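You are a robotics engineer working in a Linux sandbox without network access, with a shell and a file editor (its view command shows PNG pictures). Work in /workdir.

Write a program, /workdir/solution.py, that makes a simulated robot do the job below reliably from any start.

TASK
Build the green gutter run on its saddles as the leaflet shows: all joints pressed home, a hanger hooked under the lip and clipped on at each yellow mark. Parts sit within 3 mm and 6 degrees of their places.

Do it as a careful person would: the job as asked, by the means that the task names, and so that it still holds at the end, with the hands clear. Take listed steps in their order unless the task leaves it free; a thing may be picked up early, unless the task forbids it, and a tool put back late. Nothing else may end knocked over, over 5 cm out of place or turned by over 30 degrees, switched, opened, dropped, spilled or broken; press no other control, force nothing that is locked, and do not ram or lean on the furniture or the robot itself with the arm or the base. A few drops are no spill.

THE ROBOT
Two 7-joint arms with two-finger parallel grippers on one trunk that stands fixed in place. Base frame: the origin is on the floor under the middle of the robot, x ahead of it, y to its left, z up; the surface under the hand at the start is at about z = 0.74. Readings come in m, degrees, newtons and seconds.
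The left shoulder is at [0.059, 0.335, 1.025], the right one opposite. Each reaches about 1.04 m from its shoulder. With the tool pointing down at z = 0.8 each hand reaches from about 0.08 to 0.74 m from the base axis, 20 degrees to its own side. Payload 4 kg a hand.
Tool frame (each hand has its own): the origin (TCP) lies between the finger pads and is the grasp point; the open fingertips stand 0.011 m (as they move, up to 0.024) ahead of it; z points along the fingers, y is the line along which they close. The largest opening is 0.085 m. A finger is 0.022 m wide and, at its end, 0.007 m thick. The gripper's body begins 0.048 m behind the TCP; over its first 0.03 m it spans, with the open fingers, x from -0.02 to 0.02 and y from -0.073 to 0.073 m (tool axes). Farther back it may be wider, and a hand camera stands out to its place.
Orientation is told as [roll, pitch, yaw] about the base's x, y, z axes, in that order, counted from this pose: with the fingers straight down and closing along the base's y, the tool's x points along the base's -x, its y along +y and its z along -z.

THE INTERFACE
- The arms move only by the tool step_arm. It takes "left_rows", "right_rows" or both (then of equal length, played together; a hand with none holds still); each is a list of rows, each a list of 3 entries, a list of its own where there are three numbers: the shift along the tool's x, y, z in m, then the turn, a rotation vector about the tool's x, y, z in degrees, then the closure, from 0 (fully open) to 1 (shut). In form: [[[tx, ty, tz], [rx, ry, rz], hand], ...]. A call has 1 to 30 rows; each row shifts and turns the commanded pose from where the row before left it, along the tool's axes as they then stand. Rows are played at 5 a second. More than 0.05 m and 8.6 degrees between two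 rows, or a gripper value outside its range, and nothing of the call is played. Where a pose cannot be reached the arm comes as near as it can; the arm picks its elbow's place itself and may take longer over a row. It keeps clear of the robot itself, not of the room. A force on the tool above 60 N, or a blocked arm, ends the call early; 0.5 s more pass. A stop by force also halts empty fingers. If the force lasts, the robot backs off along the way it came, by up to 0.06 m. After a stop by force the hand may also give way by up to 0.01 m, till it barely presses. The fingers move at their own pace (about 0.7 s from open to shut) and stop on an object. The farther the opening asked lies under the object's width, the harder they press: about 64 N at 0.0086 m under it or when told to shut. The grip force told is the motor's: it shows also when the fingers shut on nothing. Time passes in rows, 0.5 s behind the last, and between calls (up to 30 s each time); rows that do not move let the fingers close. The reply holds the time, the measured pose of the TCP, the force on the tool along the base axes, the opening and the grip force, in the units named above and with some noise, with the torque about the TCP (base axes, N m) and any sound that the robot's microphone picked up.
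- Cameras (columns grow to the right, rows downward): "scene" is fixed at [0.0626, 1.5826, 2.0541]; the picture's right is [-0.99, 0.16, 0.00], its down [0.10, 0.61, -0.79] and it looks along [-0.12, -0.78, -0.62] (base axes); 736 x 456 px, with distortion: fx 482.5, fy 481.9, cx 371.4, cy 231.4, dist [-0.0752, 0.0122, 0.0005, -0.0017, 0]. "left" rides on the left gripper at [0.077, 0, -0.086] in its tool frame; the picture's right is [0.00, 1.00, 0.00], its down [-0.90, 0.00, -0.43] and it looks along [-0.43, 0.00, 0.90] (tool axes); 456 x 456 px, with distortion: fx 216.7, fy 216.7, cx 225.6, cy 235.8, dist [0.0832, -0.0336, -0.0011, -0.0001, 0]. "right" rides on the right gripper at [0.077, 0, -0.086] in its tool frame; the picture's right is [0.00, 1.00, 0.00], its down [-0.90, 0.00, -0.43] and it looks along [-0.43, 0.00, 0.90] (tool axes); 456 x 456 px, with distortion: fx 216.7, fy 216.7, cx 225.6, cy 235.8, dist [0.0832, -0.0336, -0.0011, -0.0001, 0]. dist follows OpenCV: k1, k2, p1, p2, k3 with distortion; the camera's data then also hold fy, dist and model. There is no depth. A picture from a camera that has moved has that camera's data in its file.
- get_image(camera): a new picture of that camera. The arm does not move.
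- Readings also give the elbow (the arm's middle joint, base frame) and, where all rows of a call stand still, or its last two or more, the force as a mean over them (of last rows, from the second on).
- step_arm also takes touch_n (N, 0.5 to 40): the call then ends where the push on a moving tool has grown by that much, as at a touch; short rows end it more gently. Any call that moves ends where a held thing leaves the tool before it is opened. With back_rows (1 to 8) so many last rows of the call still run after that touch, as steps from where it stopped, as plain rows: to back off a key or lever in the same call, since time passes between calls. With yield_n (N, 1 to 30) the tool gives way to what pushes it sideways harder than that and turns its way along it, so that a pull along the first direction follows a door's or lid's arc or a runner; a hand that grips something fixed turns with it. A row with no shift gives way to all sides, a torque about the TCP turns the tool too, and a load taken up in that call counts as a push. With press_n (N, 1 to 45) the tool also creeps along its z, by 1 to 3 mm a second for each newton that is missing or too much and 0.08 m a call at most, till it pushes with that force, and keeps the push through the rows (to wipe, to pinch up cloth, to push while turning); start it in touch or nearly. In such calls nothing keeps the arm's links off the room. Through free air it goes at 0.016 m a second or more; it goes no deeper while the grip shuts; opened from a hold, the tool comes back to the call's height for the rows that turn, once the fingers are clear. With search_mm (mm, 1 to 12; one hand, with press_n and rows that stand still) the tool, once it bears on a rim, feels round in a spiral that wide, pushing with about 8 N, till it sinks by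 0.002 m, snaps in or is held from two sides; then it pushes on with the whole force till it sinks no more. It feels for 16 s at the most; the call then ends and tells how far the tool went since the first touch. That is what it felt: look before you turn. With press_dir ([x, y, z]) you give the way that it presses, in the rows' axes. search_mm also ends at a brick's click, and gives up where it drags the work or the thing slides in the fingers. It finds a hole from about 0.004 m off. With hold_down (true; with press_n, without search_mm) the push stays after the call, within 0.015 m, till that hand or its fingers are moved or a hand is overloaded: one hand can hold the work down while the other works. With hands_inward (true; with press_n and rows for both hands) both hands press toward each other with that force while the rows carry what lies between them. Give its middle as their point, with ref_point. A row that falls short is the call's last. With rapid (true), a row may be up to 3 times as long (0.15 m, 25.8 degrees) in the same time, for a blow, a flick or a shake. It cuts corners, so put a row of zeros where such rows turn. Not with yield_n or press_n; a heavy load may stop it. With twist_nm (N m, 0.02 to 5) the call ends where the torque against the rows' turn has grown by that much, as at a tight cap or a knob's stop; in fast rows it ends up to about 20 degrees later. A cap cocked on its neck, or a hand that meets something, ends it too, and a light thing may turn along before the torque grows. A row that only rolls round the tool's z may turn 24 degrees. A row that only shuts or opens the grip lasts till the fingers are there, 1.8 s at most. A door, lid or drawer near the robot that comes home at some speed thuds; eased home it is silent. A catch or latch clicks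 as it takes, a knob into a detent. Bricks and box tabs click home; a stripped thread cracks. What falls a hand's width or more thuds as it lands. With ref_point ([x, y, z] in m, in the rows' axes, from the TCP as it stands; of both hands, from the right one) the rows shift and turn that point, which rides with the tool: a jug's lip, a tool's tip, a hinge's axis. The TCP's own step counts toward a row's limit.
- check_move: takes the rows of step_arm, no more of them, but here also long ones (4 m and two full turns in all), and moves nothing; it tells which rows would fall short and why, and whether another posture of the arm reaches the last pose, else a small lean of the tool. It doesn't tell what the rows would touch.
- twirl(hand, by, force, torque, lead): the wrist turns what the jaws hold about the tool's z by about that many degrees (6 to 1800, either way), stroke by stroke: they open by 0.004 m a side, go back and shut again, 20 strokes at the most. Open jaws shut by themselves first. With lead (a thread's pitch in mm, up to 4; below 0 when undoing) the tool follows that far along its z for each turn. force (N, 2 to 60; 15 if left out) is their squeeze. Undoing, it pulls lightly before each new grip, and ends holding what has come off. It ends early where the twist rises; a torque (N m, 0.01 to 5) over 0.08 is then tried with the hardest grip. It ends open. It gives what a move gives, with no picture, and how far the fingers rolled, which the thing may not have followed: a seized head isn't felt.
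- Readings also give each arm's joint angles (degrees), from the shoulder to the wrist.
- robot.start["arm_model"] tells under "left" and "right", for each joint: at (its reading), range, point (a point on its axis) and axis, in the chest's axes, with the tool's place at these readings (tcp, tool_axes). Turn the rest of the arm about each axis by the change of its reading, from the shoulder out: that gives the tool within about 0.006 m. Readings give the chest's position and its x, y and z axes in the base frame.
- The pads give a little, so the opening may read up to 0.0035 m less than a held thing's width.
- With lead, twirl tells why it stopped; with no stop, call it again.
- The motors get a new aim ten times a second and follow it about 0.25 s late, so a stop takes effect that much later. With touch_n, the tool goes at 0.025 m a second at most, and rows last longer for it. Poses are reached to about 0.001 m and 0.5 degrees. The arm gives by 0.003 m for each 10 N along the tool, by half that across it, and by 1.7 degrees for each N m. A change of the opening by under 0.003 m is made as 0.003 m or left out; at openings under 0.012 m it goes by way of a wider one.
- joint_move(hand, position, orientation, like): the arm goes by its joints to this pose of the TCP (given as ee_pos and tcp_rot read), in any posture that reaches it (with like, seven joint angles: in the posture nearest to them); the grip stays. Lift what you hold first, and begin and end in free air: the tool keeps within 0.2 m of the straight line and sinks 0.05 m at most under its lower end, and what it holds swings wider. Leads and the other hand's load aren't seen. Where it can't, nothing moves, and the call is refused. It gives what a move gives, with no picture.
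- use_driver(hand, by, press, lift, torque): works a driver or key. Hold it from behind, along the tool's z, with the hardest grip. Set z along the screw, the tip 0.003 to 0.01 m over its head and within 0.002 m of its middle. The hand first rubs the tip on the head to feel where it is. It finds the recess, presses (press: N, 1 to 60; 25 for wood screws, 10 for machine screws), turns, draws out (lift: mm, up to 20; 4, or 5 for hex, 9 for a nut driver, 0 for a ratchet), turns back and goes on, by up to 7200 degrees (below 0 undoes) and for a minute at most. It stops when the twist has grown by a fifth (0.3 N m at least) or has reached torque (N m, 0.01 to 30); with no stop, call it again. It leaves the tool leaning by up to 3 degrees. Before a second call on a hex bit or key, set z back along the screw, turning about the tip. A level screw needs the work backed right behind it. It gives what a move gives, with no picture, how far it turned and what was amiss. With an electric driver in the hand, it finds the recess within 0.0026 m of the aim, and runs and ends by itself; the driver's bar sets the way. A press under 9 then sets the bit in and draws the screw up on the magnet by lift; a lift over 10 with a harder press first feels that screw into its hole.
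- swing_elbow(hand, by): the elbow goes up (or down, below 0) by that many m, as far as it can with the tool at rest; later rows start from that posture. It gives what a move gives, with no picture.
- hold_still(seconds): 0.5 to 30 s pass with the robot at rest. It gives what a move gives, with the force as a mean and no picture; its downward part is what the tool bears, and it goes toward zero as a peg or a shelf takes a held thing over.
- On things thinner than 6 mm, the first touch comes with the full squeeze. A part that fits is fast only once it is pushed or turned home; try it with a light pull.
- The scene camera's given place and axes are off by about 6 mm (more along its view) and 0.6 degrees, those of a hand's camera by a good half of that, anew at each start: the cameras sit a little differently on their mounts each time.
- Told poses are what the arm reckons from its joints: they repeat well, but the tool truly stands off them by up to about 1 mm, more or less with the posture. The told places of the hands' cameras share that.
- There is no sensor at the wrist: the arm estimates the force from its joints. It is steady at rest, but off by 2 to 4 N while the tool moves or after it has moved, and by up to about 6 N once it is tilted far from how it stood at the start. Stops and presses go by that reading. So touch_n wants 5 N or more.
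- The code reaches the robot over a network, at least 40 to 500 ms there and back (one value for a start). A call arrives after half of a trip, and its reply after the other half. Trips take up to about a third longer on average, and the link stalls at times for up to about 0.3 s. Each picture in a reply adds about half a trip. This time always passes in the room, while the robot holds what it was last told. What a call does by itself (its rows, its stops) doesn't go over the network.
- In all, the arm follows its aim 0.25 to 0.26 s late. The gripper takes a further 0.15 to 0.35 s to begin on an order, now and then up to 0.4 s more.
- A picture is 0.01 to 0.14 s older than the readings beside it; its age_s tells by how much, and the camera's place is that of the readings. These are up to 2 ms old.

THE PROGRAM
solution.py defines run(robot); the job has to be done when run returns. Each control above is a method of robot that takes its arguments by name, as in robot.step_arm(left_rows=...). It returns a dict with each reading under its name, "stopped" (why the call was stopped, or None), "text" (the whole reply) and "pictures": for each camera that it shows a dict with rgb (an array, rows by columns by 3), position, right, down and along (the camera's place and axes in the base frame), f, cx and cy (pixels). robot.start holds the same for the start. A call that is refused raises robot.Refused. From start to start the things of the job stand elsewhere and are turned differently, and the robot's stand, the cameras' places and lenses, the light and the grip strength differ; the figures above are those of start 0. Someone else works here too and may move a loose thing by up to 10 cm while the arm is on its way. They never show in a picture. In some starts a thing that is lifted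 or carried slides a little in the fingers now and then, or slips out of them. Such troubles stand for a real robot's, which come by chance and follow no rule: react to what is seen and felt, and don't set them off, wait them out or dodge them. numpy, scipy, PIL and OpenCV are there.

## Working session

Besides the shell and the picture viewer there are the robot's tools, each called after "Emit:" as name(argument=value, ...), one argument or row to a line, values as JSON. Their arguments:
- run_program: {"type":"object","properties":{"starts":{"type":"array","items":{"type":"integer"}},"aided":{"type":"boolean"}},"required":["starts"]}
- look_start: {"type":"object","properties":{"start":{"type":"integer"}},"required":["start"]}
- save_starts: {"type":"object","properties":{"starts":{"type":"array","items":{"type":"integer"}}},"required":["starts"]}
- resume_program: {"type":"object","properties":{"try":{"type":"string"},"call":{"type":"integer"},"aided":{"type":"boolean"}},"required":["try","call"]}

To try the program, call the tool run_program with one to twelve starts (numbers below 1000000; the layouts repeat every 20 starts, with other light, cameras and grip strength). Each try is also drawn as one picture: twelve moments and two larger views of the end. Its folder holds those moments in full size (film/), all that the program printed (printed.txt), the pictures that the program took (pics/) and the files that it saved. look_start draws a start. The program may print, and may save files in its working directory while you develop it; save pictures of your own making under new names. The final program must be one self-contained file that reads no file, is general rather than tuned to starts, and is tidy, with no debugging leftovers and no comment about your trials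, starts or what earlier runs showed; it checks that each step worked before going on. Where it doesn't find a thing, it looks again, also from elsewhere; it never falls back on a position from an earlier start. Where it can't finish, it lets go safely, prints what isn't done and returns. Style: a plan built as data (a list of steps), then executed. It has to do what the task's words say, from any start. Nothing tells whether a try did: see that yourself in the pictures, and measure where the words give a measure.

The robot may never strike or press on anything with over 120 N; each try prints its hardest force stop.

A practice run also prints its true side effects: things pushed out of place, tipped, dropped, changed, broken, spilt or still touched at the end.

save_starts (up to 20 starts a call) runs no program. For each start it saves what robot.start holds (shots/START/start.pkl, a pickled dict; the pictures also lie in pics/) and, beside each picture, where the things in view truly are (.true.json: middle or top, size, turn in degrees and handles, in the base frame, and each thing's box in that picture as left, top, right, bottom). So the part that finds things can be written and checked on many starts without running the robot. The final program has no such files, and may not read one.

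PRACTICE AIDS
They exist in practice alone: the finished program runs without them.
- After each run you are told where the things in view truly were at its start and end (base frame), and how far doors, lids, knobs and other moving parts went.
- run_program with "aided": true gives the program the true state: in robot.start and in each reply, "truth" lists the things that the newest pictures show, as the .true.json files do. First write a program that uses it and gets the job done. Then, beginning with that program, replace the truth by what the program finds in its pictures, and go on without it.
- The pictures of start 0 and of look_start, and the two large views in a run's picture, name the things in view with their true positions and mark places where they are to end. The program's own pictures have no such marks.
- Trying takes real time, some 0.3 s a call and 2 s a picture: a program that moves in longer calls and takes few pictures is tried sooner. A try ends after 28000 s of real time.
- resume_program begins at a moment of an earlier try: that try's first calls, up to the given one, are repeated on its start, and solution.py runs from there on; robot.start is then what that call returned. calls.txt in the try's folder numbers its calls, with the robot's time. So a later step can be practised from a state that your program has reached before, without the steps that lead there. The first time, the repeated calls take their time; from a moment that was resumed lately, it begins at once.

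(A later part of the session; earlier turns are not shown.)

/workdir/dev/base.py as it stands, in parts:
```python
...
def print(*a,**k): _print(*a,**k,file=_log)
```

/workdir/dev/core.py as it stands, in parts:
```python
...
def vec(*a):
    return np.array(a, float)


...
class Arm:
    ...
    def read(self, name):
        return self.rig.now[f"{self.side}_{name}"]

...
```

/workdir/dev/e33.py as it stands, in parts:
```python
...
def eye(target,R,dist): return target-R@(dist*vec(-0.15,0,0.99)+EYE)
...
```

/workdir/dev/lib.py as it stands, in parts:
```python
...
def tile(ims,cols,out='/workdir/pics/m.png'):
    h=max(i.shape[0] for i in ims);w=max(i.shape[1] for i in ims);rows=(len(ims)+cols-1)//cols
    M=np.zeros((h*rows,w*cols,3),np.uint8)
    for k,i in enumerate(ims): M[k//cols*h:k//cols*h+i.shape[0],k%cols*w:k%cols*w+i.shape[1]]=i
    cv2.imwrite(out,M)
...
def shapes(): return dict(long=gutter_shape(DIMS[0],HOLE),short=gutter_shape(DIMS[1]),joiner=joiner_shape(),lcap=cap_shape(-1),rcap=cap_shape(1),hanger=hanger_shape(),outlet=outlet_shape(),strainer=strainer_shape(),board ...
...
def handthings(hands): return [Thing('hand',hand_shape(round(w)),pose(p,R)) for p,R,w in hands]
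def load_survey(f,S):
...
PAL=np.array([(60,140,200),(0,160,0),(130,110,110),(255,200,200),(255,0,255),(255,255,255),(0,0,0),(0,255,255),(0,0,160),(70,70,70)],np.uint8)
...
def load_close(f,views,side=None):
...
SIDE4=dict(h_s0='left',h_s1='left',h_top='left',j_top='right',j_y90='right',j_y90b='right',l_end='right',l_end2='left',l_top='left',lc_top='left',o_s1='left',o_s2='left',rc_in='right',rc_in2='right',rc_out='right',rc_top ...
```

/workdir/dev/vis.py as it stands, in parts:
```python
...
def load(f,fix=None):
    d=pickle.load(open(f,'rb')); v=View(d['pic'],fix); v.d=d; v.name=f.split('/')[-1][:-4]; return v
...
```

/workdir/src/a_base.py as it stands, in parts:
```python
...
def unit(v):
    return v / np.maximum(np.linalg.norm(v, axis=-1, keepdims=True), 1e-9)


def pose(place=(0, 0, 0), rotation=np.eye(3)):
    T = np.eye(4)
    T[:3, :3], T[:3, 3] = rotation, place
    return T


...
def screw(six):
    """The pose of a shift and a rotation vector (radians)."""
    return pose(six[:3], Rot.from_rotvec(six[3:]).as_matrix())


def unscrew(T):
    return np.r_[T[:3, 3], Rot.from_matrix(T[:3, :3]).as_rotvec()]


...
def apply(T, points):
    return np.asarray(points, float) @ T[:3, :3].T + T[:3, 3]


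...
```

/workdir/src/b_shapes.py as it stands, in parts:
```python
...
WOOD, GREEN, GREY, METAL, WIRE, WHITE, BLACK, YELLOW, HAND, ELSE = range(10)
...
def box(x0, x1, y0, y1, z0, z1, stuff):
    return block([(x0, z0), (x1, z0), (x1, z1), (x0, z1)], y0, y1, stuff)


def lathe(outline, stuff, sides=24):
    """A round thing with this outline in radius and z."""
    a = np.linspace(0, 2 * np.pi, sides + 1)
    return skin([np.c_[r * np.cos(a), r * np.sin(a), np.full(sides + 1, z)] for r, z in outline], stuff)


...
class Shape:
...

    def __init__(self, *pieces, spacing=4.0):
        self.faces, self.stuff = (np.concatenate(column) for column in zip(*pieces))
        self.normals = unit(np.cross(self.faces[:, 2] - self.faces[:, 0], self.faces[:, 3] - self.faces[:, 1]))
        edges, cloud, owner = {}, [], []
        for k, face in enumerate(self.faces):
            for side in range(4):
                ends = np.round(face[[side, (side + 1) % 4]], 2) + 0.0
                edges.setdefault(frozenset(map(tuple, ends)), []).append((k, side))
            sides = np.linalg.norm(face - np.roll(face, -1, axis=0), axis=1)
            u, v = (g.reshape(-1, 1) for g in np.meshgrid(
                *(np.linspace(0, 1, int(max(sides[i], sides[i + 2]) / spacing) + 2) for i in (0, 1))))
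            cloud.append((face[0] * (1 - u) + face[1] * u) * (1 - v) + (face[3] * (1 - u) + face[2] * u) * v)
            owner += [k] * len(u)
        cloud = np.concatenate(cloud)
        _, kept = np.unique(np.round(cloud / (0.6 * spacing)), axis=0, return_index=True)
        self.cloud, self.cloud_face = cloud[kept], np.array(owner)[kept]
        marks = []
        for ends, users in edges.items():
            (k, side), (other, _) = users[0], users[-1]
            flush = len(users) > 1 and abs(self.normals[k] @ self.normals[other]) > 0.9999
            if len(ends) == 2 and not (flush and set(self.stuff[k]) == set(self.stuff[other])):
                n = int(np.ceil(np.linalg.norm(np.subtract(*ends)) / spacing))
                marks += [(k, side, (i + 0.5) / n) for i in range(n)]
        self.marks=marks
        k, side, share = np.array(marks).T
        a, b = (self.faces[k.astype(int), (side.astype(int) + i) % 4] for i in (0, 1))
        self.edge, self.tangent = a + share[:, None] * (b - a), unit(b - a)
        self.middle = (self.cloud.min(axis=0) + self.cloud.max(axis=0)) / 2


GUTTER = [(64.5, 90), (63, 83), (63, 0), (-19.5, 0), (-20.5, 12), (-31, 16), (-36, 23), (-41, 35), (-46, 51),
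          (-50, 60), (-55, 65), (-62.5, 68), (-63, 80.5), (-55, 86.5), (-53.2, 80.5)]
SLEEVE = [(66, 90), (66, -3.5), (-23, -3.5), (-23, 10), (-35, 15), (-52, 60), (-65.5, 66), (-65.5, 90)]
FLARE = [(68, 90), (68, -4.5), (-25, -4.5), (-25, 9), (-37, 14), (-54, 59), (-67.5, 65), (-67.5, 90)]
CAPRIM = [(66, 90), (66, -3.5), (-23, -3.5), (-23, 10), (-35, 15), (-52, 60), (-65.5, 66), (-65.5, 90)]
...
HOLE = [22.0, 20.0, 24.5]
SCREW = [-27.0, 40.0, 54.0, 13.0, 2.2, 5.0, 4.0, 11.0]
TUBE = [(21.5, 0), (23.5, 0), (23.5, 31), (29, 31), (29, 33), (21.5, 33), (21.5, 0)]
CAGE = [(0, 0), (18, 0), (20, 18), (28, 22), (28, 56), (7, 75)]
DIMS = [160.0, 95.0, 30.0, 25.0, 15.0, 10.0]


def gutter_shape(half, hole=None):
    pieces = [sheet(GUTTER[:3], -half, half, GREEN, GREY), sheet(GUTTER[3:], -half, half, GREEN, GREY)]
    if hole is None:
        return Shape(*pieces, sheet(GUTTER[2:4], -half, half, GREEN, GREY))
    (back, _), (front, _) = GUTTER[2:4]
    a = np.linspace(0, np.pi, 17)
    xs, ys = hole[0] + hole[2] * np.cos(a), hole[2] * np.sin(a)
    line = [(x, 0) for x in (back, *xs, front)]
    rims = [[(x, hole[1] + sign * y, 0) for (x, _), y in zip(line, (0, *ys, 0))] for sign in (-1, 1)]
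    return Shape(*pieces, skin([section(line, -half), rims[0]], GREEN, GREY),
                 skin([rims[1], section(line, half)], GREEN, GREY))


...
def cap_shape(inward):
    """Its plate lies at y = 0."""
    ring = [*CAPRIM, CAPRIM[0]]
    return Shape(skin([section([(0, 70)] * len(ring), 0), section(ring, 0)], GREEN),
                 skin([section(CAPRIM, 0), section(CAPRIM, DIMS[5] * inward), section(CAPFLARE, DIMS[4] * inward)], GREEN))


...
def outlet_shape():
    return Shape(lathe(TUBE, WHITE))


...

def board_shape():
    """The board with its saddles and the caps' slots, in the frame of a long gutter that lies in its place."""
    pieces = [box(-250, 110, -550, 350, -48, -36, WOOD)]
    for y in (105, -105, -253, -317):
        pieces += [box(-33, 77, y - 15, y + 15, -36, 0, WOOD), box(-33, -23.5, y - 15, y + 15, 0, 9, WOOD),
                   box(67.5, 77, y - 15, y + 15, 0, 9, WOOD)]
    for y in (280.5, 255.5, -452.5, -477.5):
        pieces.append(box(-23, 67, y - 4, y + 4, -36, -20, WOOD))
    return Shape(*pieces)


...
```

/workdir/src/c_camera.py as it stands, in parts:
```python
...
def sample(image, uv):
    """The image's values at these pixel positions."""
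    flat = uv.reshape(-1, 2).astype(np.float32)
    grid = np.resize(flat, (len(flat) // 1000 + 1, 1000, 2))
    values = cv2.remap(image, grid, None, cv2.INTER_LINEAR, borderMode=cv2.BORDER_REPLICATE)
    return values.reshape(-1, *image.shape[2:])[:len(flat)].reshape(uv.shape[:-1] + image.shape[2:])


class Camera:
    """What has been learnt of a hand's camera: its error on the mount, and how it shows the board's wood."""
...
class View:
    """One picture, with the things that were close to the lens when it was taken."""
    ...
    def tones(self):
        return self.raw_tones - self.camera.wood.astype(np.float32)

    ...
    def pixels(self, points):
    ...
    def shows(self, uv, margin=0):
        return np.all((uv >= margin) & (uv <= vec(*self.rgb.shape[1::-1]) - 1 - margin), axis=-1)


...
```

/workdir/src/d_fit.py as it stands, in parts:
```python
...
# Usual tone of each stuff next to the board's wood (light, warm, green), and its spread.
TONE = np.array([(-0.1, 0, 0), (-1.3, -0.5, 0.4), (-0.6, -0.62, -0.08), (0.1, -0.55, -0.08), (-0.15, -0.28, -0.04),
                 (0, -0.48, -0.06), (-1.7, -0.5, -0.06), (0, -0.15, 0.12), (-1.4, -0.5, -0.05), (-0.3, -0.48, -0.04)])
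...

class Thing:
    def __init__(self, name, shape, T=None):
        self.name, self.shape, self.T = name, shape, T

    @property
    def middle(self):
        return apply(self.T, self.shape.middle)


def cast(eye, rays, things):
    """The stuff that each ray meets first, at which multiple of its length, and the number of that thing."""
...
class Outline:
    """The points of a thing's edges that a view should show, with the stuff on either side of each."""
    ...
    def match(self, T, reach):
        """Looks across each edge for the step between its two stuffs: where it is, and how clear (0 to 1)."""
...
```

View /workdir/pics/m.png

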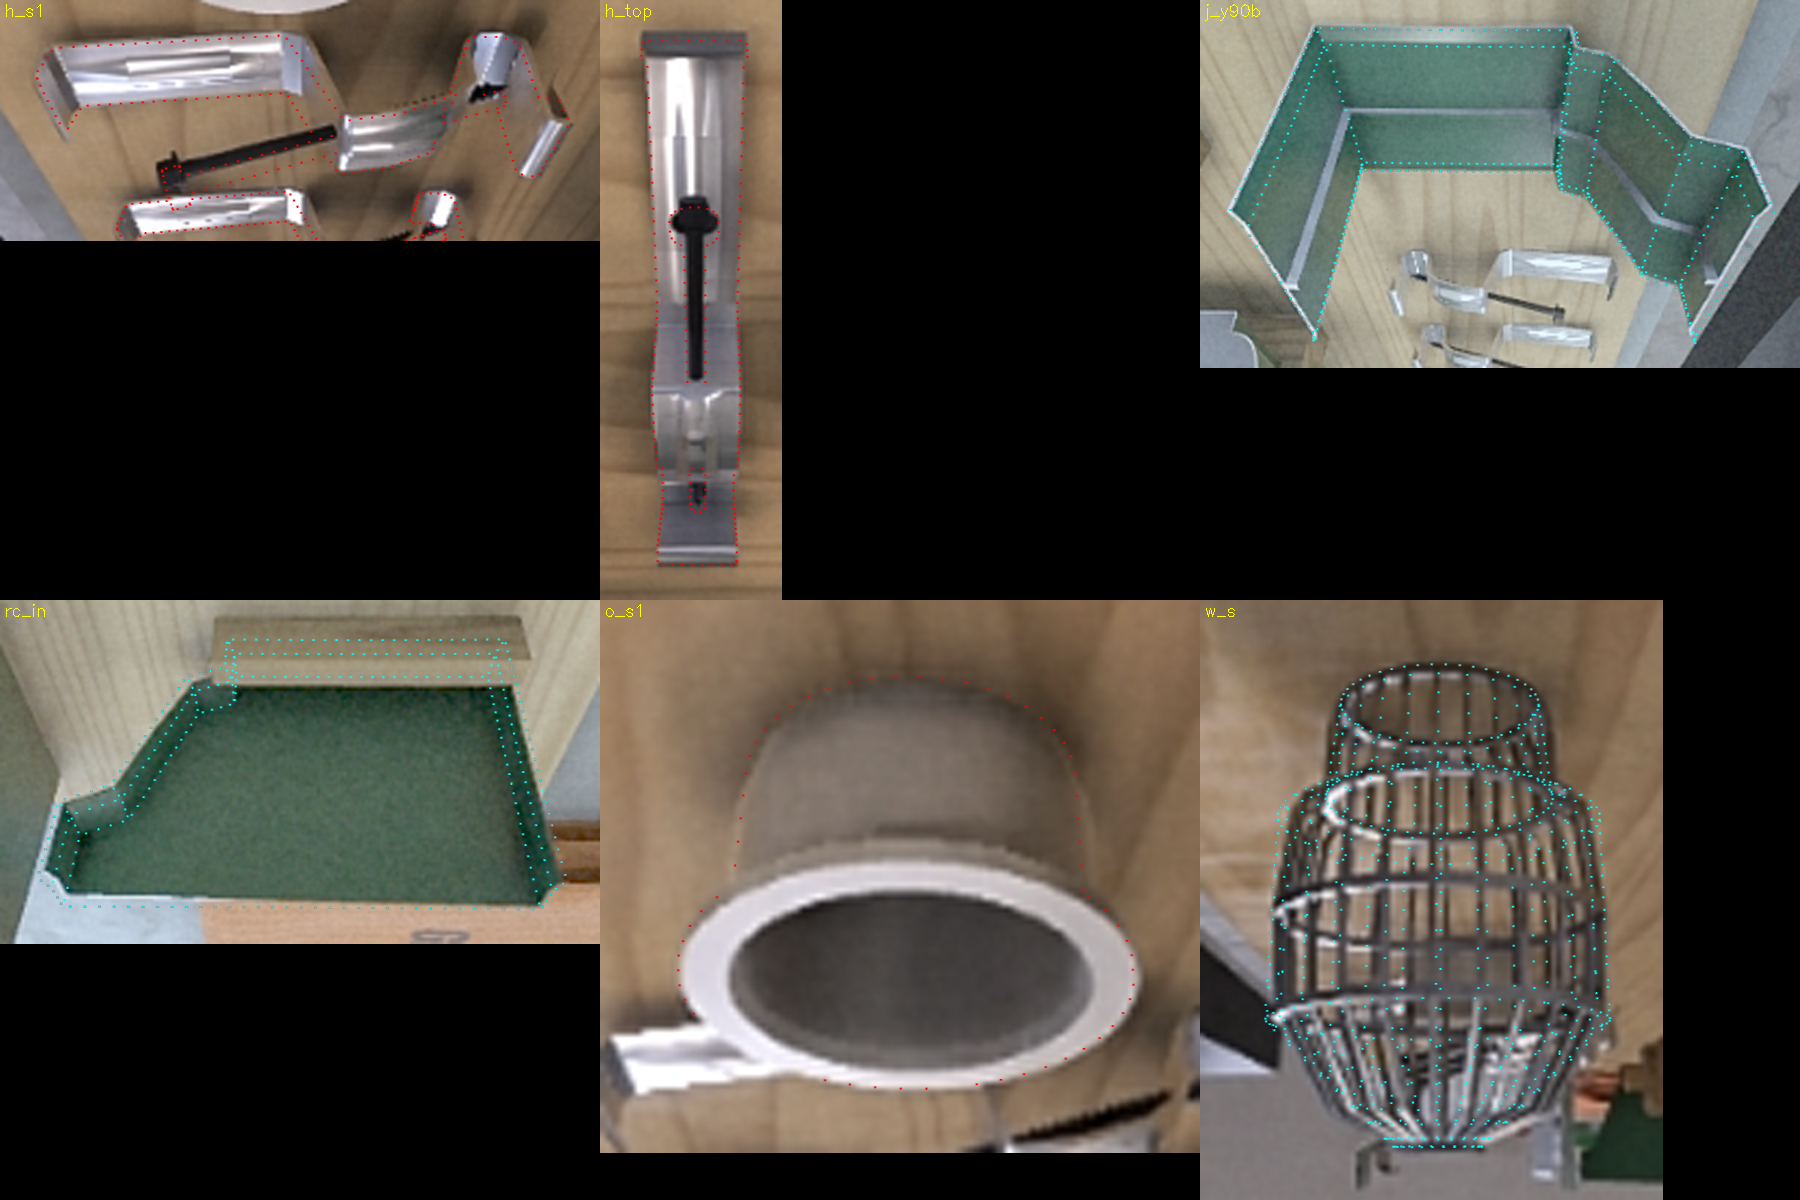

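```bash
cd /workdir; python3 - <<'EOF'
p='src/b_shapes.py'; s=open(p).read()
s=s.replace("SCREW = [-27.0, 40.0, 54.0, 13.0, 2.2, 5.0, 4.0, 11.0]","SCREW = [-28.0, 35.5, 54.0, 11.0, 2.2, 4.3, 6.0, 11.0]")
s=s.replace("""    pieces = [box(-250, 110, -550, 350, -48, -36, WOOD)]
    for y in (105, -105, -253, -317):
        pieces += [box(-33, 77, y - 15, y + 15, -36, 0, WOOD), box(-33, -23.5, y - 15, y + 15, 0, 9, WOOD),
                   box(67.5, 77, y - 15, y + 15, 0, 9, WOOD)]
    for y in (280.5, 255.5, -452.5, -477.5):
        pieces.append(box(-23, 67, y - 4, y + 4, -36, -20, WOOD))""","""    pieces = [box(*BOARD[:4], -48, -36, WOOD)]
    for y in (105, -105, -253, -317):
        pieces += [box(-33, 77, y - 15, y + 15, -36, 0, WOOD), box(-33, -23.5, y - 15, y + 15, 0, 9, WOOD),
                   box(67.5, 77, y - 15, y + 15, 0, 9, WOOD)]
    for y in (280.5, 255.5, -452.5, -477.5):
        pieces.append(box(-27, 73, y - 4, y + 4, -36, -20, WOOD))""")
s=s.replace("DIMS = [","BOARD = [-250.0, 110.0, -550.0, 350.0]\nDIMS = [")
open(p,'w').write(s)
p='src/d_fit.py'; s=open(p).read()
a=s.index("TONE = np"); b=s.index("class Thing")
s=s[:a]+'''TONE = np.array([(-0.1, 0, 0), (-0.75, -0.5, 0.21), (-0.48, -0.5, -0.08), (0.25, -0.46, -0.06), (-0.1, -0.33, -0.05),
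                 (0.2, -0.42, -0.06), (-1.1, -0.42, -0.06), (0, -0.15, 0.08), (-1.15, -0.46, -0.07), (-0.15, -0.43, -0.06)])
SPREAD = np.array([(0.3, 0.06, 0.015), (0.4, 0.2, 0.05), (0.25, 0.07, 0.015), (0.3, 0.07, 0.015), (0.3, 0.1, 0.02),
                   (0.35, 0.06, 0.015), (0.35, 0.1, 0.03), (0.3, 0.1, 0.03), (0.25, 0.08, 0.02), (1.0, 0.1, 0.03)])


'''+s[b:]
open(p,'w').write(s)
EOF
cat > dev/opt.py <<'EOF'
exec(open('/workdir/dev/lib.py').read())
PARAMS=dict(long=['GUTTER','HOLE','DIMS'],short=['GUTTER','DIMS'],joiner=['SLEEVE','FLARE','DIMS'],lcap=['CAPRIM','CAPFLARE','DIMS'],rcap=['CAPRIM','CAPFLARE','DIMS'],hanger=['STRAP','SCREW'],outlet=['TUBE'],strainer=['CAGE'],board=['BOARD'])
MAKE=dict(long=lambda:gutter_shape(DIMS[0],HOLE),short=lambda:gutter_shape(DIMS[1]),joiner=joiner_shape,lcap=lambda:cap_shape(-1),rcap=lambda:cap_shape(1),hanger=hanger_shape,outlet=outlet_shape,strainer=strainer_shape,board=board_shape)
names=sorted({p for v in PARAMS.values() for p in v}); g=globals()
shp={n:np.shape(g[n]) for n in names}; off=np.cumsum([0]+[int(np.prod(shp[n])) for n in names]); sl={n:slice(off[i],off[i+1]) for i,n in enumerate(names)}
def setx(x):
    for n in names: g[n]=[tuple(r) if np.ndim(r) else r for r in x[sl[n]].reshape(shp[n]).tolist()]
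x0=np.concatenate([np.ravel(g[n]) for n in names]).astype(float); x=x0.copy()
Full=Shape
class Light:
    def __init__(s,*p,**k): s.faces=np.concatenate([q[0] for q in p])
def epts(faces,marks):
    k,side,sh=np.array(marks).T; a,b=(faces[k.astype(int),(side.astype(int)+i)%4] for i in (0,1)); return a+sh[:,None]*(b-a)
S=shapes(); sets=[]
for f in sorted(glob.glob('runs/045*/survey.pkl')):
    views,th,G=load_survey(f,S)
    for side in ('left','right'):
        vs=[v for v in views if v.side==side][1:]; dz=vs[0].camera.level-752
        sets.append((f[9:16]+side[0],vs,[Thing(t.name,t.shape,at(0,0,dz)@t.T) for t in th],1))
        if 'start7' in f:
            C=[load_close(f'runs/004_start7/{n}.pkl',views,s) for n,s in SIDE4.items() if s==side]
            sets.append(('close'+side[0],C,[Thing(t.name,t.shape,at(0,0,dz)@t.T) for t in th],3))
base={id(t):t.T.copy() for s in sets for t in s[2]}
for it,reach in enumerate((4,3,2,2,2)):
    Shape=Full; setx(x); S=shapes(); Shape=Light; D={}
    for n in MAKE:
        idx=np.concatenate([np.arange(sl[p].start,sl[p].stop) for p in PARAMS[n]]); d=[]
        for i in idx:
            y=x.copy(); y[i]+=0.01; setx(y); d.append((epts(MAKE[n]().faces,S[n].marks)-S[n].edge)/0.01)
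        setx(x); D[n]=(idx,np.stack(d,-1))
    H=np.diag(np.full(len(x),1/1.0**2)); b=(x-x0)/1.0**2; stat={}; keep=[]
    for tag,vs,th,w in sets:
        for t in th: t.shape=S[t.name]
        for t in th:
            rows=[]
            for v in vs:
                o=Outline(v,t,[u for u in th if u is not t])
                if len(o.points)<5: continue
                uv,c=o.match(t.T,reach); X=apply(t.T,o.points); p=v.pixels(X)
                gap=np.sum((p-uv)*o.normals,1); gX=np.stack([np.sum((v.pixels(X+1e-3*e)-p)*o.normals,1)/1e-3 for e in np.eye(3)],-1)@t.T[:3,:3]
                rows.append((gap,c,np.einsum('ni,nij->nj',gX,D[t.name][1][o.index]),np.c_[gX,np.cross(o.points,gX)]))
            if not rows: continue
            gap,c,Js,Jp=(np.concatenate(a) for a in zip(*rows))
            W=w*0.15*(c-0.2).clip(0)/(1+(gap/(reach/2))**2)**2
            sig=np.r_[0.6,0.6,0.4,np.radians([0.4,0.4,0.5])]
            if 'cap' in t.name: sig[3]=0.04
            cur=unscrew(inv(base[id(t)])@t.T)
            A=Jp.T*W@Jp+np.diag(sig**-2); B=Jp.T*W@Js; r=Jp.T@(W*gap)+cur/sig**2; idx=D[t.name][0]
            H[np.ix_(idx,idx)]+=Js.T*W@Js-B.T@np.linalg.solve(A,B); b[idx]+=Js.T@(W*gap)-B.T@np.linalg.solve(A,r)
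            keep.append((t,A,B,r,idx)); stat.setdefault(t.name,[]).append(np.c_[gap,c])
    dx=-np.linalg.solve(H,b); x+=dx
    for t,A,B,r,idx in keep: t.T=t.T@screw(-np.linalg.solve(A,r+B@dx[idx]))
    print(it,' '.join(f"{n} {np.median(np.abs(np.concatenate(a)[:,0])):.2f}/{np.mean(np.concatenate(a)[:,1]>0.4):.2f}" for n,a in stat.items()),flush=True)
for n in names: print(n,'=',np.round(x[sl[n]].reshape(shp[n]),1).tolist())
for n in MAKE: 
    a=np.array([unscrew(inv(base[id(t)])@t.T) for t,*_ in keep if t.name==n]); a[:,3:]=np.degrees(a[:,3:]); print(n,a.mean(0),a.std(0))
EOF
time python3 dev/opt.py
```

```text
0 long 0.81/0.90 hanger 0.76/0.81 strainer 1.00/0.82 joiner 0.76/0.74 short 0.65/0.77 lcap 1.01/0.94 outlet 0.58/0.94 board 0.81/0.98 rcap 1.55/0.96
1 long 0.45/0.92 hanger 0.38/0.83 strainer 0.65/0.82 joiner 0.42/0.75 short 0.34/0.80 lcap 0.42/0.97 outlet 0.30/0.94 board 0.23/0.97 rcap 0.51/0.98
2 long 0.38/0.89 hanger 0.33/0.83 strainer 0.56/0.80 joiner 0.38/0.73 short 0.30/0.80 lcap 0.36/0.97 outlet 0.26/0.94 board 0.21/0.96 rcap 0.38/0.97
3 long 0.37/0.90 hanger 0.33/0.84 strainer 0.56/0.79 joiner 0.37/0.73 short 0.30/0.80 lcap 0.39/0.96 outlet 0.26/0.94 board 0.20/0.96 rcap 0.36/0.96
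4 long 0.37/0.90 hanger 0.33/0.84 strainer 0.56/0.79 joiner 0.37/0.73 short 0.30/0.80 lcap 0.40/0.96 outlet 0.26/0.94 board 0.20/0.96 rcap 0.34/0.96
BOARD = [-249.5, 108.3, -549.7, 349.0]
CAGE = [[0.0, 0.0], [18.1, 0.8], [20.1, 18.0], [26.5, 22.6], [27.3, 55.7], [7.3, 75.8]]
CAPFLARE = [[67.1, 90.2], [67.6, -4.5], [-25.0, -4.4], [-25.0, 9.0], [-36.3, 14.4], [-54.3, 58.9], [-67.6, 65.0], [-67.4, 89.9]]
CAPRIM = [[66.1, 89.5], [66.0, -3.5], [-22.9, -3.4], [-23.0, 10.0], [-34.4, 15.3], [-51.8, 60.1], [-65.1, 65.0], [-65.5, 87.5]]
DIMS = [160.3, 94.8, 30.1, 25.3, 13.6, 9.7]
FLARE = [[67.3, 90.0], [67.0, -3.9], [-23.9, -3.8], [-23.8, 9.3], [-35.8, 15.0], [-54.0, 59.1], [-66.8, 65.3], [-66.8, 89.8]]
GUTTER = [[64.5, 88.7], [62.2, 83.1], [62.3, 0.5], [-19.0, 0.0], [-20.0, 12.2], [-30.6, 16.4], [-35.4, 23.3], [-40.4, 35.2], [-45.6, 51.2], [-49.7, 60.2], [-54.8, 65.3], [-61.1, 68.6], [-63.1, 80.6], [-53.9, 87.1], [-52.8, 80.5]]
HOLE = [21.7, 20.0, 24.5]
SCREW = [-28.7, 35.7, 52.5, 10.2, 1.9, 3.4, 5.5, 11.2]
SLEEVE = [[65.9, 89.3], [65.7, -3.3], [-22.9, -3.5], [-22.9, 10.0], [-35.0, 15.0], [-52.1, 59.9], [-65.5, 66.0], [-64.7, 87.7]]
STRAP = [[-57.2, 22.1], [-62.3, 15.4], [-58.3, 5.4], [0.9, -0.6], [13.4, 27.9], [24.8, 26.3], [39.0, 21.7], [45.7, 1.9], [52.9, 1.3], [58.1, 4.3], [58.9, 29.6], [62.7, 29.9], [61.7, 19.0], [63.7, 15.2]]
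TUBE = [[20.7, -0.1], [22.8, 0.1], [23.9, 31.0], [29.4, 31.5], [29.3, 32.8], [22.7, 32.3], [21.6, -0.3]]
long [ 0.01 -0.11 -0.    0.12  0.03 -0.06] [0.38 0.26 0.32 0.12 0.11 0.14]
short [ 0.11 -0.14 -0.02 -0.01  0.09 -0.03] [0.21 0.26 0.21 0.05 0.1  0.06]
joiner [ 0.09 -0.38 -0.    0.04  0.01 -0.06] [0.24 0.38 0.26 0.07 0.08 0.07]
lcap [-0.01 -0.25 -0.05  0.37 -0.03  0.07] [0.28 0.12 0.21 1.7  0.12 0.06]
rcap [ 0.04 -0.13 -0.02 -0.26 -0.04 -0.07] [0.18 0.08 0.16 0.49 0.2  0.09]
hanger [ 0.02 -0.18 -0.02  0.    0.01  0.01] [0.2  0.41 0.29 0.05 0.05 0.06]
outlet [-0.   -0.05 -0.01  0.    0.01 -0.  ] [0.19 0.23 0.16 0.04 0.04 0.01]
strainer [ 0.03  0.11  0.04 -0.04 -0.    0.  ] [0.14 0.13 0.04 0.05 0.05 0.  ]
board [ 0.08  0.05 -0.09  0.02 -0.18  0.01] [0.16 0.22 0.42 0.07 0.15 0.05]
real	0m43.401s
user	1m23.555s
sys	0m0.519s
```

```bash
cd /workdir; python3 - <<'EOF'
p='src/b_shapes.py'; s=open(p).read()
a=s.index("GUTTER = ["); b=s.index("def gutter_shape")
s=s[:a]+'''GUTTER = [(64.5, 89.5), (62.5, 83), (62.5, 0.5), (-19, 0), (-20, 12), (-30.5, 16.5), (-35.5, 23.5), (-40.5, 35),
          (-45.5, 51), (-49.5, 60), (-55, 65.5), (-61.5, 68.5), (-63, 80.5), (-54, 87), (-53, 80.5)]
SLEEVE = [(66, 89.5), (66, -3.5), (-23, -3.5), (-23, 10), (-35, 15), (-52, 60), (-65.5, 65.5), (-65, 87.5)]
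FLARE = [(67.2, 90), (67.2, -4.2), (-24.3, -4.2), (-24.3, 9), (-36, 14.7), (-54, 59), (-67, 65), (-67, 89.8)]
STRAP = [(-57.2, 22.1), (-62.3, 15.4), (-58.3, 5.4), (0.9, -0.6), (13.4, 27.9), (24.8, 26.3), (39, 21.7), (45.7, 1.9),
         (52.9, 1.3), (58.1, 4.3), (58.9, 29.6), (62.7, 29.9), (61.7, 19), (63.7, 15.2)]
HOLE = [21.7, 20.0, 24.5]
SCREW = [-28.7, 35.7, 52.5, 10.2, 1.9, 3.4, 5.5, 11.2]
TUBE = [(21, 0), (22.8, 0), (23.9, 31), (29.3, 31), (29.3, 33), (22.5, 33), (21, 0)]
CAGE = [(0, 0), (18.1, 0.5), (20.1, 18), (26.5, 22.6), (27.3, 55.7), (7.3, 75.5)]
BOARD = [-249.5, 108.5, -549.7, 349.3]
DIMS = [160.2, 95.0, 30.1, 25.3, 14, 9.7]


'''+s[b:]
s=s.replace("CAPRIM","SLEEVE").replace("CAPFLARE","FLARE")
open(p,'w').write(s)
EOF
cat > src/e_search.py <<'EOF'

# ---------------------------------------------------------------- searching

KIN = {GREEN: (GREEN,), GREY: (GREY,), BLACK: (BLACK, HAND)} | dict.fromkeys((METAL, WIRE, WHITE), (METAL, WIRE, WHITE))
CELL = 3.0


def evidence(views, stuffs, known, low, high):
    """For each cell of a box, how much more than its surroundings it looks like these stuffs.

    What the known things hide or account for is left out."""
    cells = np.stack(np.meshgrid(*(np.arange(a, b, CELL, np.float32) for a, b in zip(low, high)), indexing="ij"), -1)
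    total, count = np.zeros((2, *cells.shape[:3]), np.float32)
    for view in views:
        eye, (rows, columns) = view.T[:3, 3], view.rgb.shape[:2]
        rays = unit(view.rays(np.stack(np.meshgrid(np.arange(0, columns, 3), np.arange(0, rows, 3)), -1)))
        stuff, depth, _ = (a.reshape(-(-rows // 3), -1) for a in cast(eye, 100 * rays, [*known, *view.near]))
        odds = (1 + np.sum(((view.tones[:, :, None] - TONE) / SPREAD) ** 2, axis=-1) / 5) ** -4 / SPREAD.prod(axis=1)
        odds[..., YELLOW] = 0
        like = (odds[..., stuffs].sum(axis=-1) / odds.sum(axis=-1)).astype(np.float32)
        told = cv2.dilate(np.isin(stuff, stuffs).astype(np.float32), np.ones((3, 3)))
        uv = view.pixels(cells)
        seen = view.shows(uv) & (np.linalg.norm(cells - eye, axis=-1) < 6 + sample(100 * depth.clip(0, 20), uv / 3))
        total += seen * sample(like, uv) * (1 - sample(told, uv / 3))
        count += seen
    mean = total / np.maximum(count, 1) * np.minimum(count / min(len(views), 2), 1)
    return mean - cv2.GaussianBlur(mean, (0, 0), 10 / CELL)


def search(shape, views, known, low, high, level=None, count=6):
    """The likeliest poses of a shape in a box: upright on this level, or with no level, turned any way."""
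    rng = np.random.default_rng(0)
    main = np.bincount(shape.stuff[shape.cloud_face].ravel()) > len(shape.cloud) / 2
    field = evidence(views, sorted({k for stuff in np.flatnonzero(main) for k in KIN[stuff]}), known, low, high)
    field = np.pad(field, 1, constant_values=-0.1)
    cloud = (rng.permutation(shape.cloud) - shape.middle).astype(np.float32)

    def scores(turns, places, n):
        matrices, places = turns.as_matrix().astype(np.float32), ((places - low) / CELL + 1.5).astype(np.float32)
        out = []
        for k in range(0, len(places), 4000):
            cells = (matrices[k:k + 4000] @ (cloud[:n].T / CELL) + places[k:k + 4000, :, None]).astype(int)
            out.append(field.take(np.ravel_multi_index(cells.swapaxes(0, 1), field.shape, mode="clip")).mean(axis=1))
        return np.concatenate(out)

    upright = level is not None
    n = 150000 if upright else 600000
    odds = field.clip(0).ravel().astype(float) ** 2 + 1e-12
    spots = np.column_stack(np.unravel_index(rng.choice(field.size, n, p=odds / odds.sum()), field.shape))
    turns = Rot.from_euler("z", rng.uniform(0, 7, (n, 1))) if upright else Rot.from_quat(rng.normal(size=(n, 4)))
    places = low + (spots - 1) * CELL - turns.apply(cloud[rng.integers(len(cloud), size=n)])
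    if upright:
        places[:, 2] = level + shape.middle[2] - shape.cloud[:, 2].min()
    best = np.argsort(-scores(turns, places, 80))[:300]
    turns, places = turns[best], places[best]
    for size in (7, 5, 4, 3, 2, 1.5, 1):
        tries = rng.normal(size=(300, 16, 6)) * size * ((1, 1, 0, 0, 0, 0.02) if upright else (1, 1, 1, 0.04, 0.04, 0.04))
        tries[:, 0] = 0
        parent, tries = np.repeat(np.arange(300), 16), tries.reshape(-1, 6)
        turns, places = Rot.from_rotvec(tries[:, 3:]) * turns[parent], places[parent] + tries[:, :3]
        score = scores(turns, places, 300).reshape(300, 16)
        best = score.argmax(axis=1) + 16 * np.arange(300)
        turns, places, score = turns[best], places[best], score.max(axis=1)
    found = []
    for k in np.argsort(-score):
        T = pose(places[k], turns[k].as_matrix()) @ at(*-shape.middle)
        if len(found) < count and all(shape.gap(T, other) > 12 for other in found):
            found.append(T); search.sc=score[k]
    return found


def find(thing, views, known, low, high, level=None):
    """Puts the thing where it agrees best with the views; returns how well it does."""
    slack = vec(8, 8, 8, 12, 12, 12) if level is None else vec(6, 6, 2, 2, 2, 8)
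    tried = []
    for thing.T in search(thing.shape, views, known, low, high, level):
        tried.append((fit(thing, views, known, slack), thing.T))
    find.all=[round(a,2) for a,_ in tried]
    agree, thing.T = max(tried, key=lambda entry: entry[0])
    return agree

EOF
python3 - <<'EOF'
p='/workdir/src/b_shapes.py'; s=open(p).read()
s=s.replace('''    def __init__(self, *pieces, spacing=4.0):
''','''    def __init__(self, *pieces, spacing=4.0, round=False):
        self.round = round
''')
s=s.replace('''        self.middle = (self.cloud.min(axis=0) + self.cloud.max(axis=0)) / 2
''','''        self.middle = (self.cloud.min(axis=0) + self.cloud.max(axis=0)) / 2

    def gap(self, A, B):
        """How far the shape's farthest point moves from one pose to the other. A round shape's spin doesn't count."""
        points = self.cloud[::7] * (0, 0, 1) if self.round else self.cloud[::7]
        return np.linalg.norm(apply(A, points) - apply(B, points), axis=1).max()
''')
s=s.replace("Shape(lathe(TUBE, WHITE))","Shape(lathe(TUBE, WHITE), round=True)").replace("METAL))\n\n\ndef board","METAL), round=True)\n\n\ndef board")
open(p,'w').write(s)
EOF
cat > dev/t5.py <<'EOF'
exec(open('/workdir/dev/lib.py').read())
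S=shapes()
def err(t,th):
    u=min((u for u in th if u.name==t.name),key=lambda u:np.linalg.norm(u.middle-t.middle)); e=unscrew(inv(u.T@at(*u.shape.middle))@t.T@at(*u.shape.middle)); e[3:]=np.degrees(e[3:]); return e.round(1)
for f in sorted(glob.glob('runs/045*/survey.pkl'))[int(sys.argv[1]):int(sys.argv[2])]:
    views,th,G=load_survey(f,S); print(f)
    d=pickle.load(open(f,'rb')); home=[View(v['pic'],Camera(),handthings(v['hands'])) for v in d['views'] if v['tag']=='home']
    t0=time.time(); g=Thing('long',S['long']); a=find(g,home,[],vec(250,-500,780),vec(900,600,890),788); print('  home',round(a,2),find.all,err(g,th),round(time.time()-t0,1))
    vs=views[1:7]+views[8:]; board=Thing('board',S['board'],g.T.copy())
    a=fit(g,vs,[board],vec(5,5,5,2,2,2)); board.T=g.T.copy(); b=fit(board,vs,[g],vec(4,4,1,0.3,0.3,2)); print('  long',round(a,2),err(g,th),'board',round(b,2),err(board,th))
    known=[board,g]
    for n in ('short','joiner','lcap','rcap','outlet','strainer','hanger','hanger','hanger'):
        t0=time.time(); t=Thing(n,S[n]); a=find(t,vs[::2],known,apply(g.T,(-280,-580,-40)),apply(g.T,(140,380,65)),752); known.append(t)
        print('  ',n,round(a,2),find.all,err(t,th),round(time.time()-t0,1),flush=True)
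EOF
python3 dev/t5.py 0 2
```

```text
runs/045_start2/survey.pkl
  home 0.41 [0.41, 0.41, 0.0, 0.38, 0.39, 0.0] [-121.7   17.6    0.1    0.1   -1.9   -0.7] 2.6
  long 0.04 [-126.7   19.1  -11.8   -1.3   -0.2    0. ] board 0.07 [-128.3    7.    -9.    -1.7   -0.2   -0.8]
   short 0.12 [0.09, 0.12, 0.07, 0.08, 0.02, 0.08] [ -1.7 111.4  -0.1  -0.    0.    2.1] 3.1
   joiner 0.52 [0.48, 0.52, 0.51, 0.15, 0.08, 0.17] [ 0.8  1.8 -0.3 -0.6 -0.2  1.6] 3.1
   lcap 0.29 [0.09, 0.17, 0.08, 0.29, 0.09, 0.06] [ -59.8 -312.3   -0.8    0.1   -0.1  -90. ] 3.4
   rcap 0.34 [0.13, 0.15, 0.34, 0.12, 0.12, 0.31] [-60.1 549.2  -0.8  -0.4  -0.1  90. ] 3.2
   outlet 0.33 [0.14, 0.33] [-101.8  191.1    0.6   -0.1    0.1   37.7] 2.6
   strainer 0.04 [0.04] [  98.7 -180.3    0.7   -0.1   -0.1   -1.9] 2.8
   hanger 0.79 [0.79, 0.79, 0.19, 0.79, 0.04, 0.3] [ 0.3  0.5 -0.5 -0.1 -0.2 -0.3] 3.8
   hanger 0.08 [0.04, 0.08, 0.01, 0.04, 0.0, 0.01] [ -72.     7.9    0.6    0.1   -0.  -107.2] 4.0
   hanger 0.04 [0.0, 0.0, 0.04, 0.04, 0.03, 0.02] [-87.   91.8   1.1  -0.2  -0.  103.5] 3.4
runs/045_start21/survey.pkl
  home 0.49 [0.2, 0.18, 0.3, 0.09, 0.49, 0.03] [  4.5 -73.4  -0.2  -0.    0.    0.2] 2.4
  long 0.25 [  0.  -74.4  -0.6   0.5  -0.5   0. ] board 0.44 [ -0.3 -77.3  -1.3   0.1  -0.5   0. ]
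   short 0.13 [0.1, 0.12, 0.13, 0.08, 0.13, 0.07] [ -0.9 107.6   0.1   0.5   0.1   1.8] 3.8
   joiner 0.53 [0.1, 0.53, 0.1, 0.53, 0.06, 0.2] [ 1.1 -0.1 -0.7 -0.7 -0.2  0.4] 4.1
   lcap 0.28 [0.15, 0.28, 0.12, 0.11, 0.15, 0.2] [ -38.6 -167.4   -0.8   -1.6   -1.5   90.5] 3.5
   rcap 0.4 [0.12, 0.3, 0.4, 0.3, 0.4, 0.1] [ 12.1 742.1   0.6  -4.2  -1.4  -1.3] 3.6
   outlet 0.91 [0.91, 0.32] [ 0.2  0.2 -0.5 -0.4  0.1  4.3] 3.2
   strainer 0.7 [0.7, 0.13] [ 0.1  0.3  0.3  0.   0.2 61.2] 3.5
   hanger 0.79 [0.78, 0.71, 0.79, 0.67, 0.25, 0.68] [ 0.1 -0.2 -1.1  0.3 -0.1  0.1] 3.8
   hanger 0.71 [0.71, 0.71, 0.67, 0.25, 0.68, 0.25] [ 0.5  0.3 -0.5 -0.4 -0.2  0.1] 4.0
   hanger 0.67 [0.67, 0.67, 0.15, 0.0, 0.24, 0.04] [ 0.4  0.6 -0.2 -0.2  0.2 -0.3] 4.1
```

```bash
cd /workdir; cat > dev/t6.py <<'EOF'
exec(open('/workdir/dev/lib.py').read())
ims=[]
for s in ('2','21','7'):
    d=pickle.load(open(f'runs/045_start{s}/survey.pkl','rb')); 
    for v in [d['views'][0],d['views'][11]]:
        view=View(v['pic'],Camera())
        odds = (1 + np.sum(((view.tones[:, :, None] - TONE) / SPREAD) ** 2, axis=-1) / 5) ** -4 / SPREAD.prod(axis=1); odds[...,YELLOW]=0
        odds/=odds.sum(-1,keepdims=True)
        ims+=[view.rgb[:300,:,::-1].astype(np.uint8),(odds@PAL)[:300].astype(np.uint8)]
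tile(ims,4)
EOF
python3 dev/t6.py
```

```text
(no output)
```

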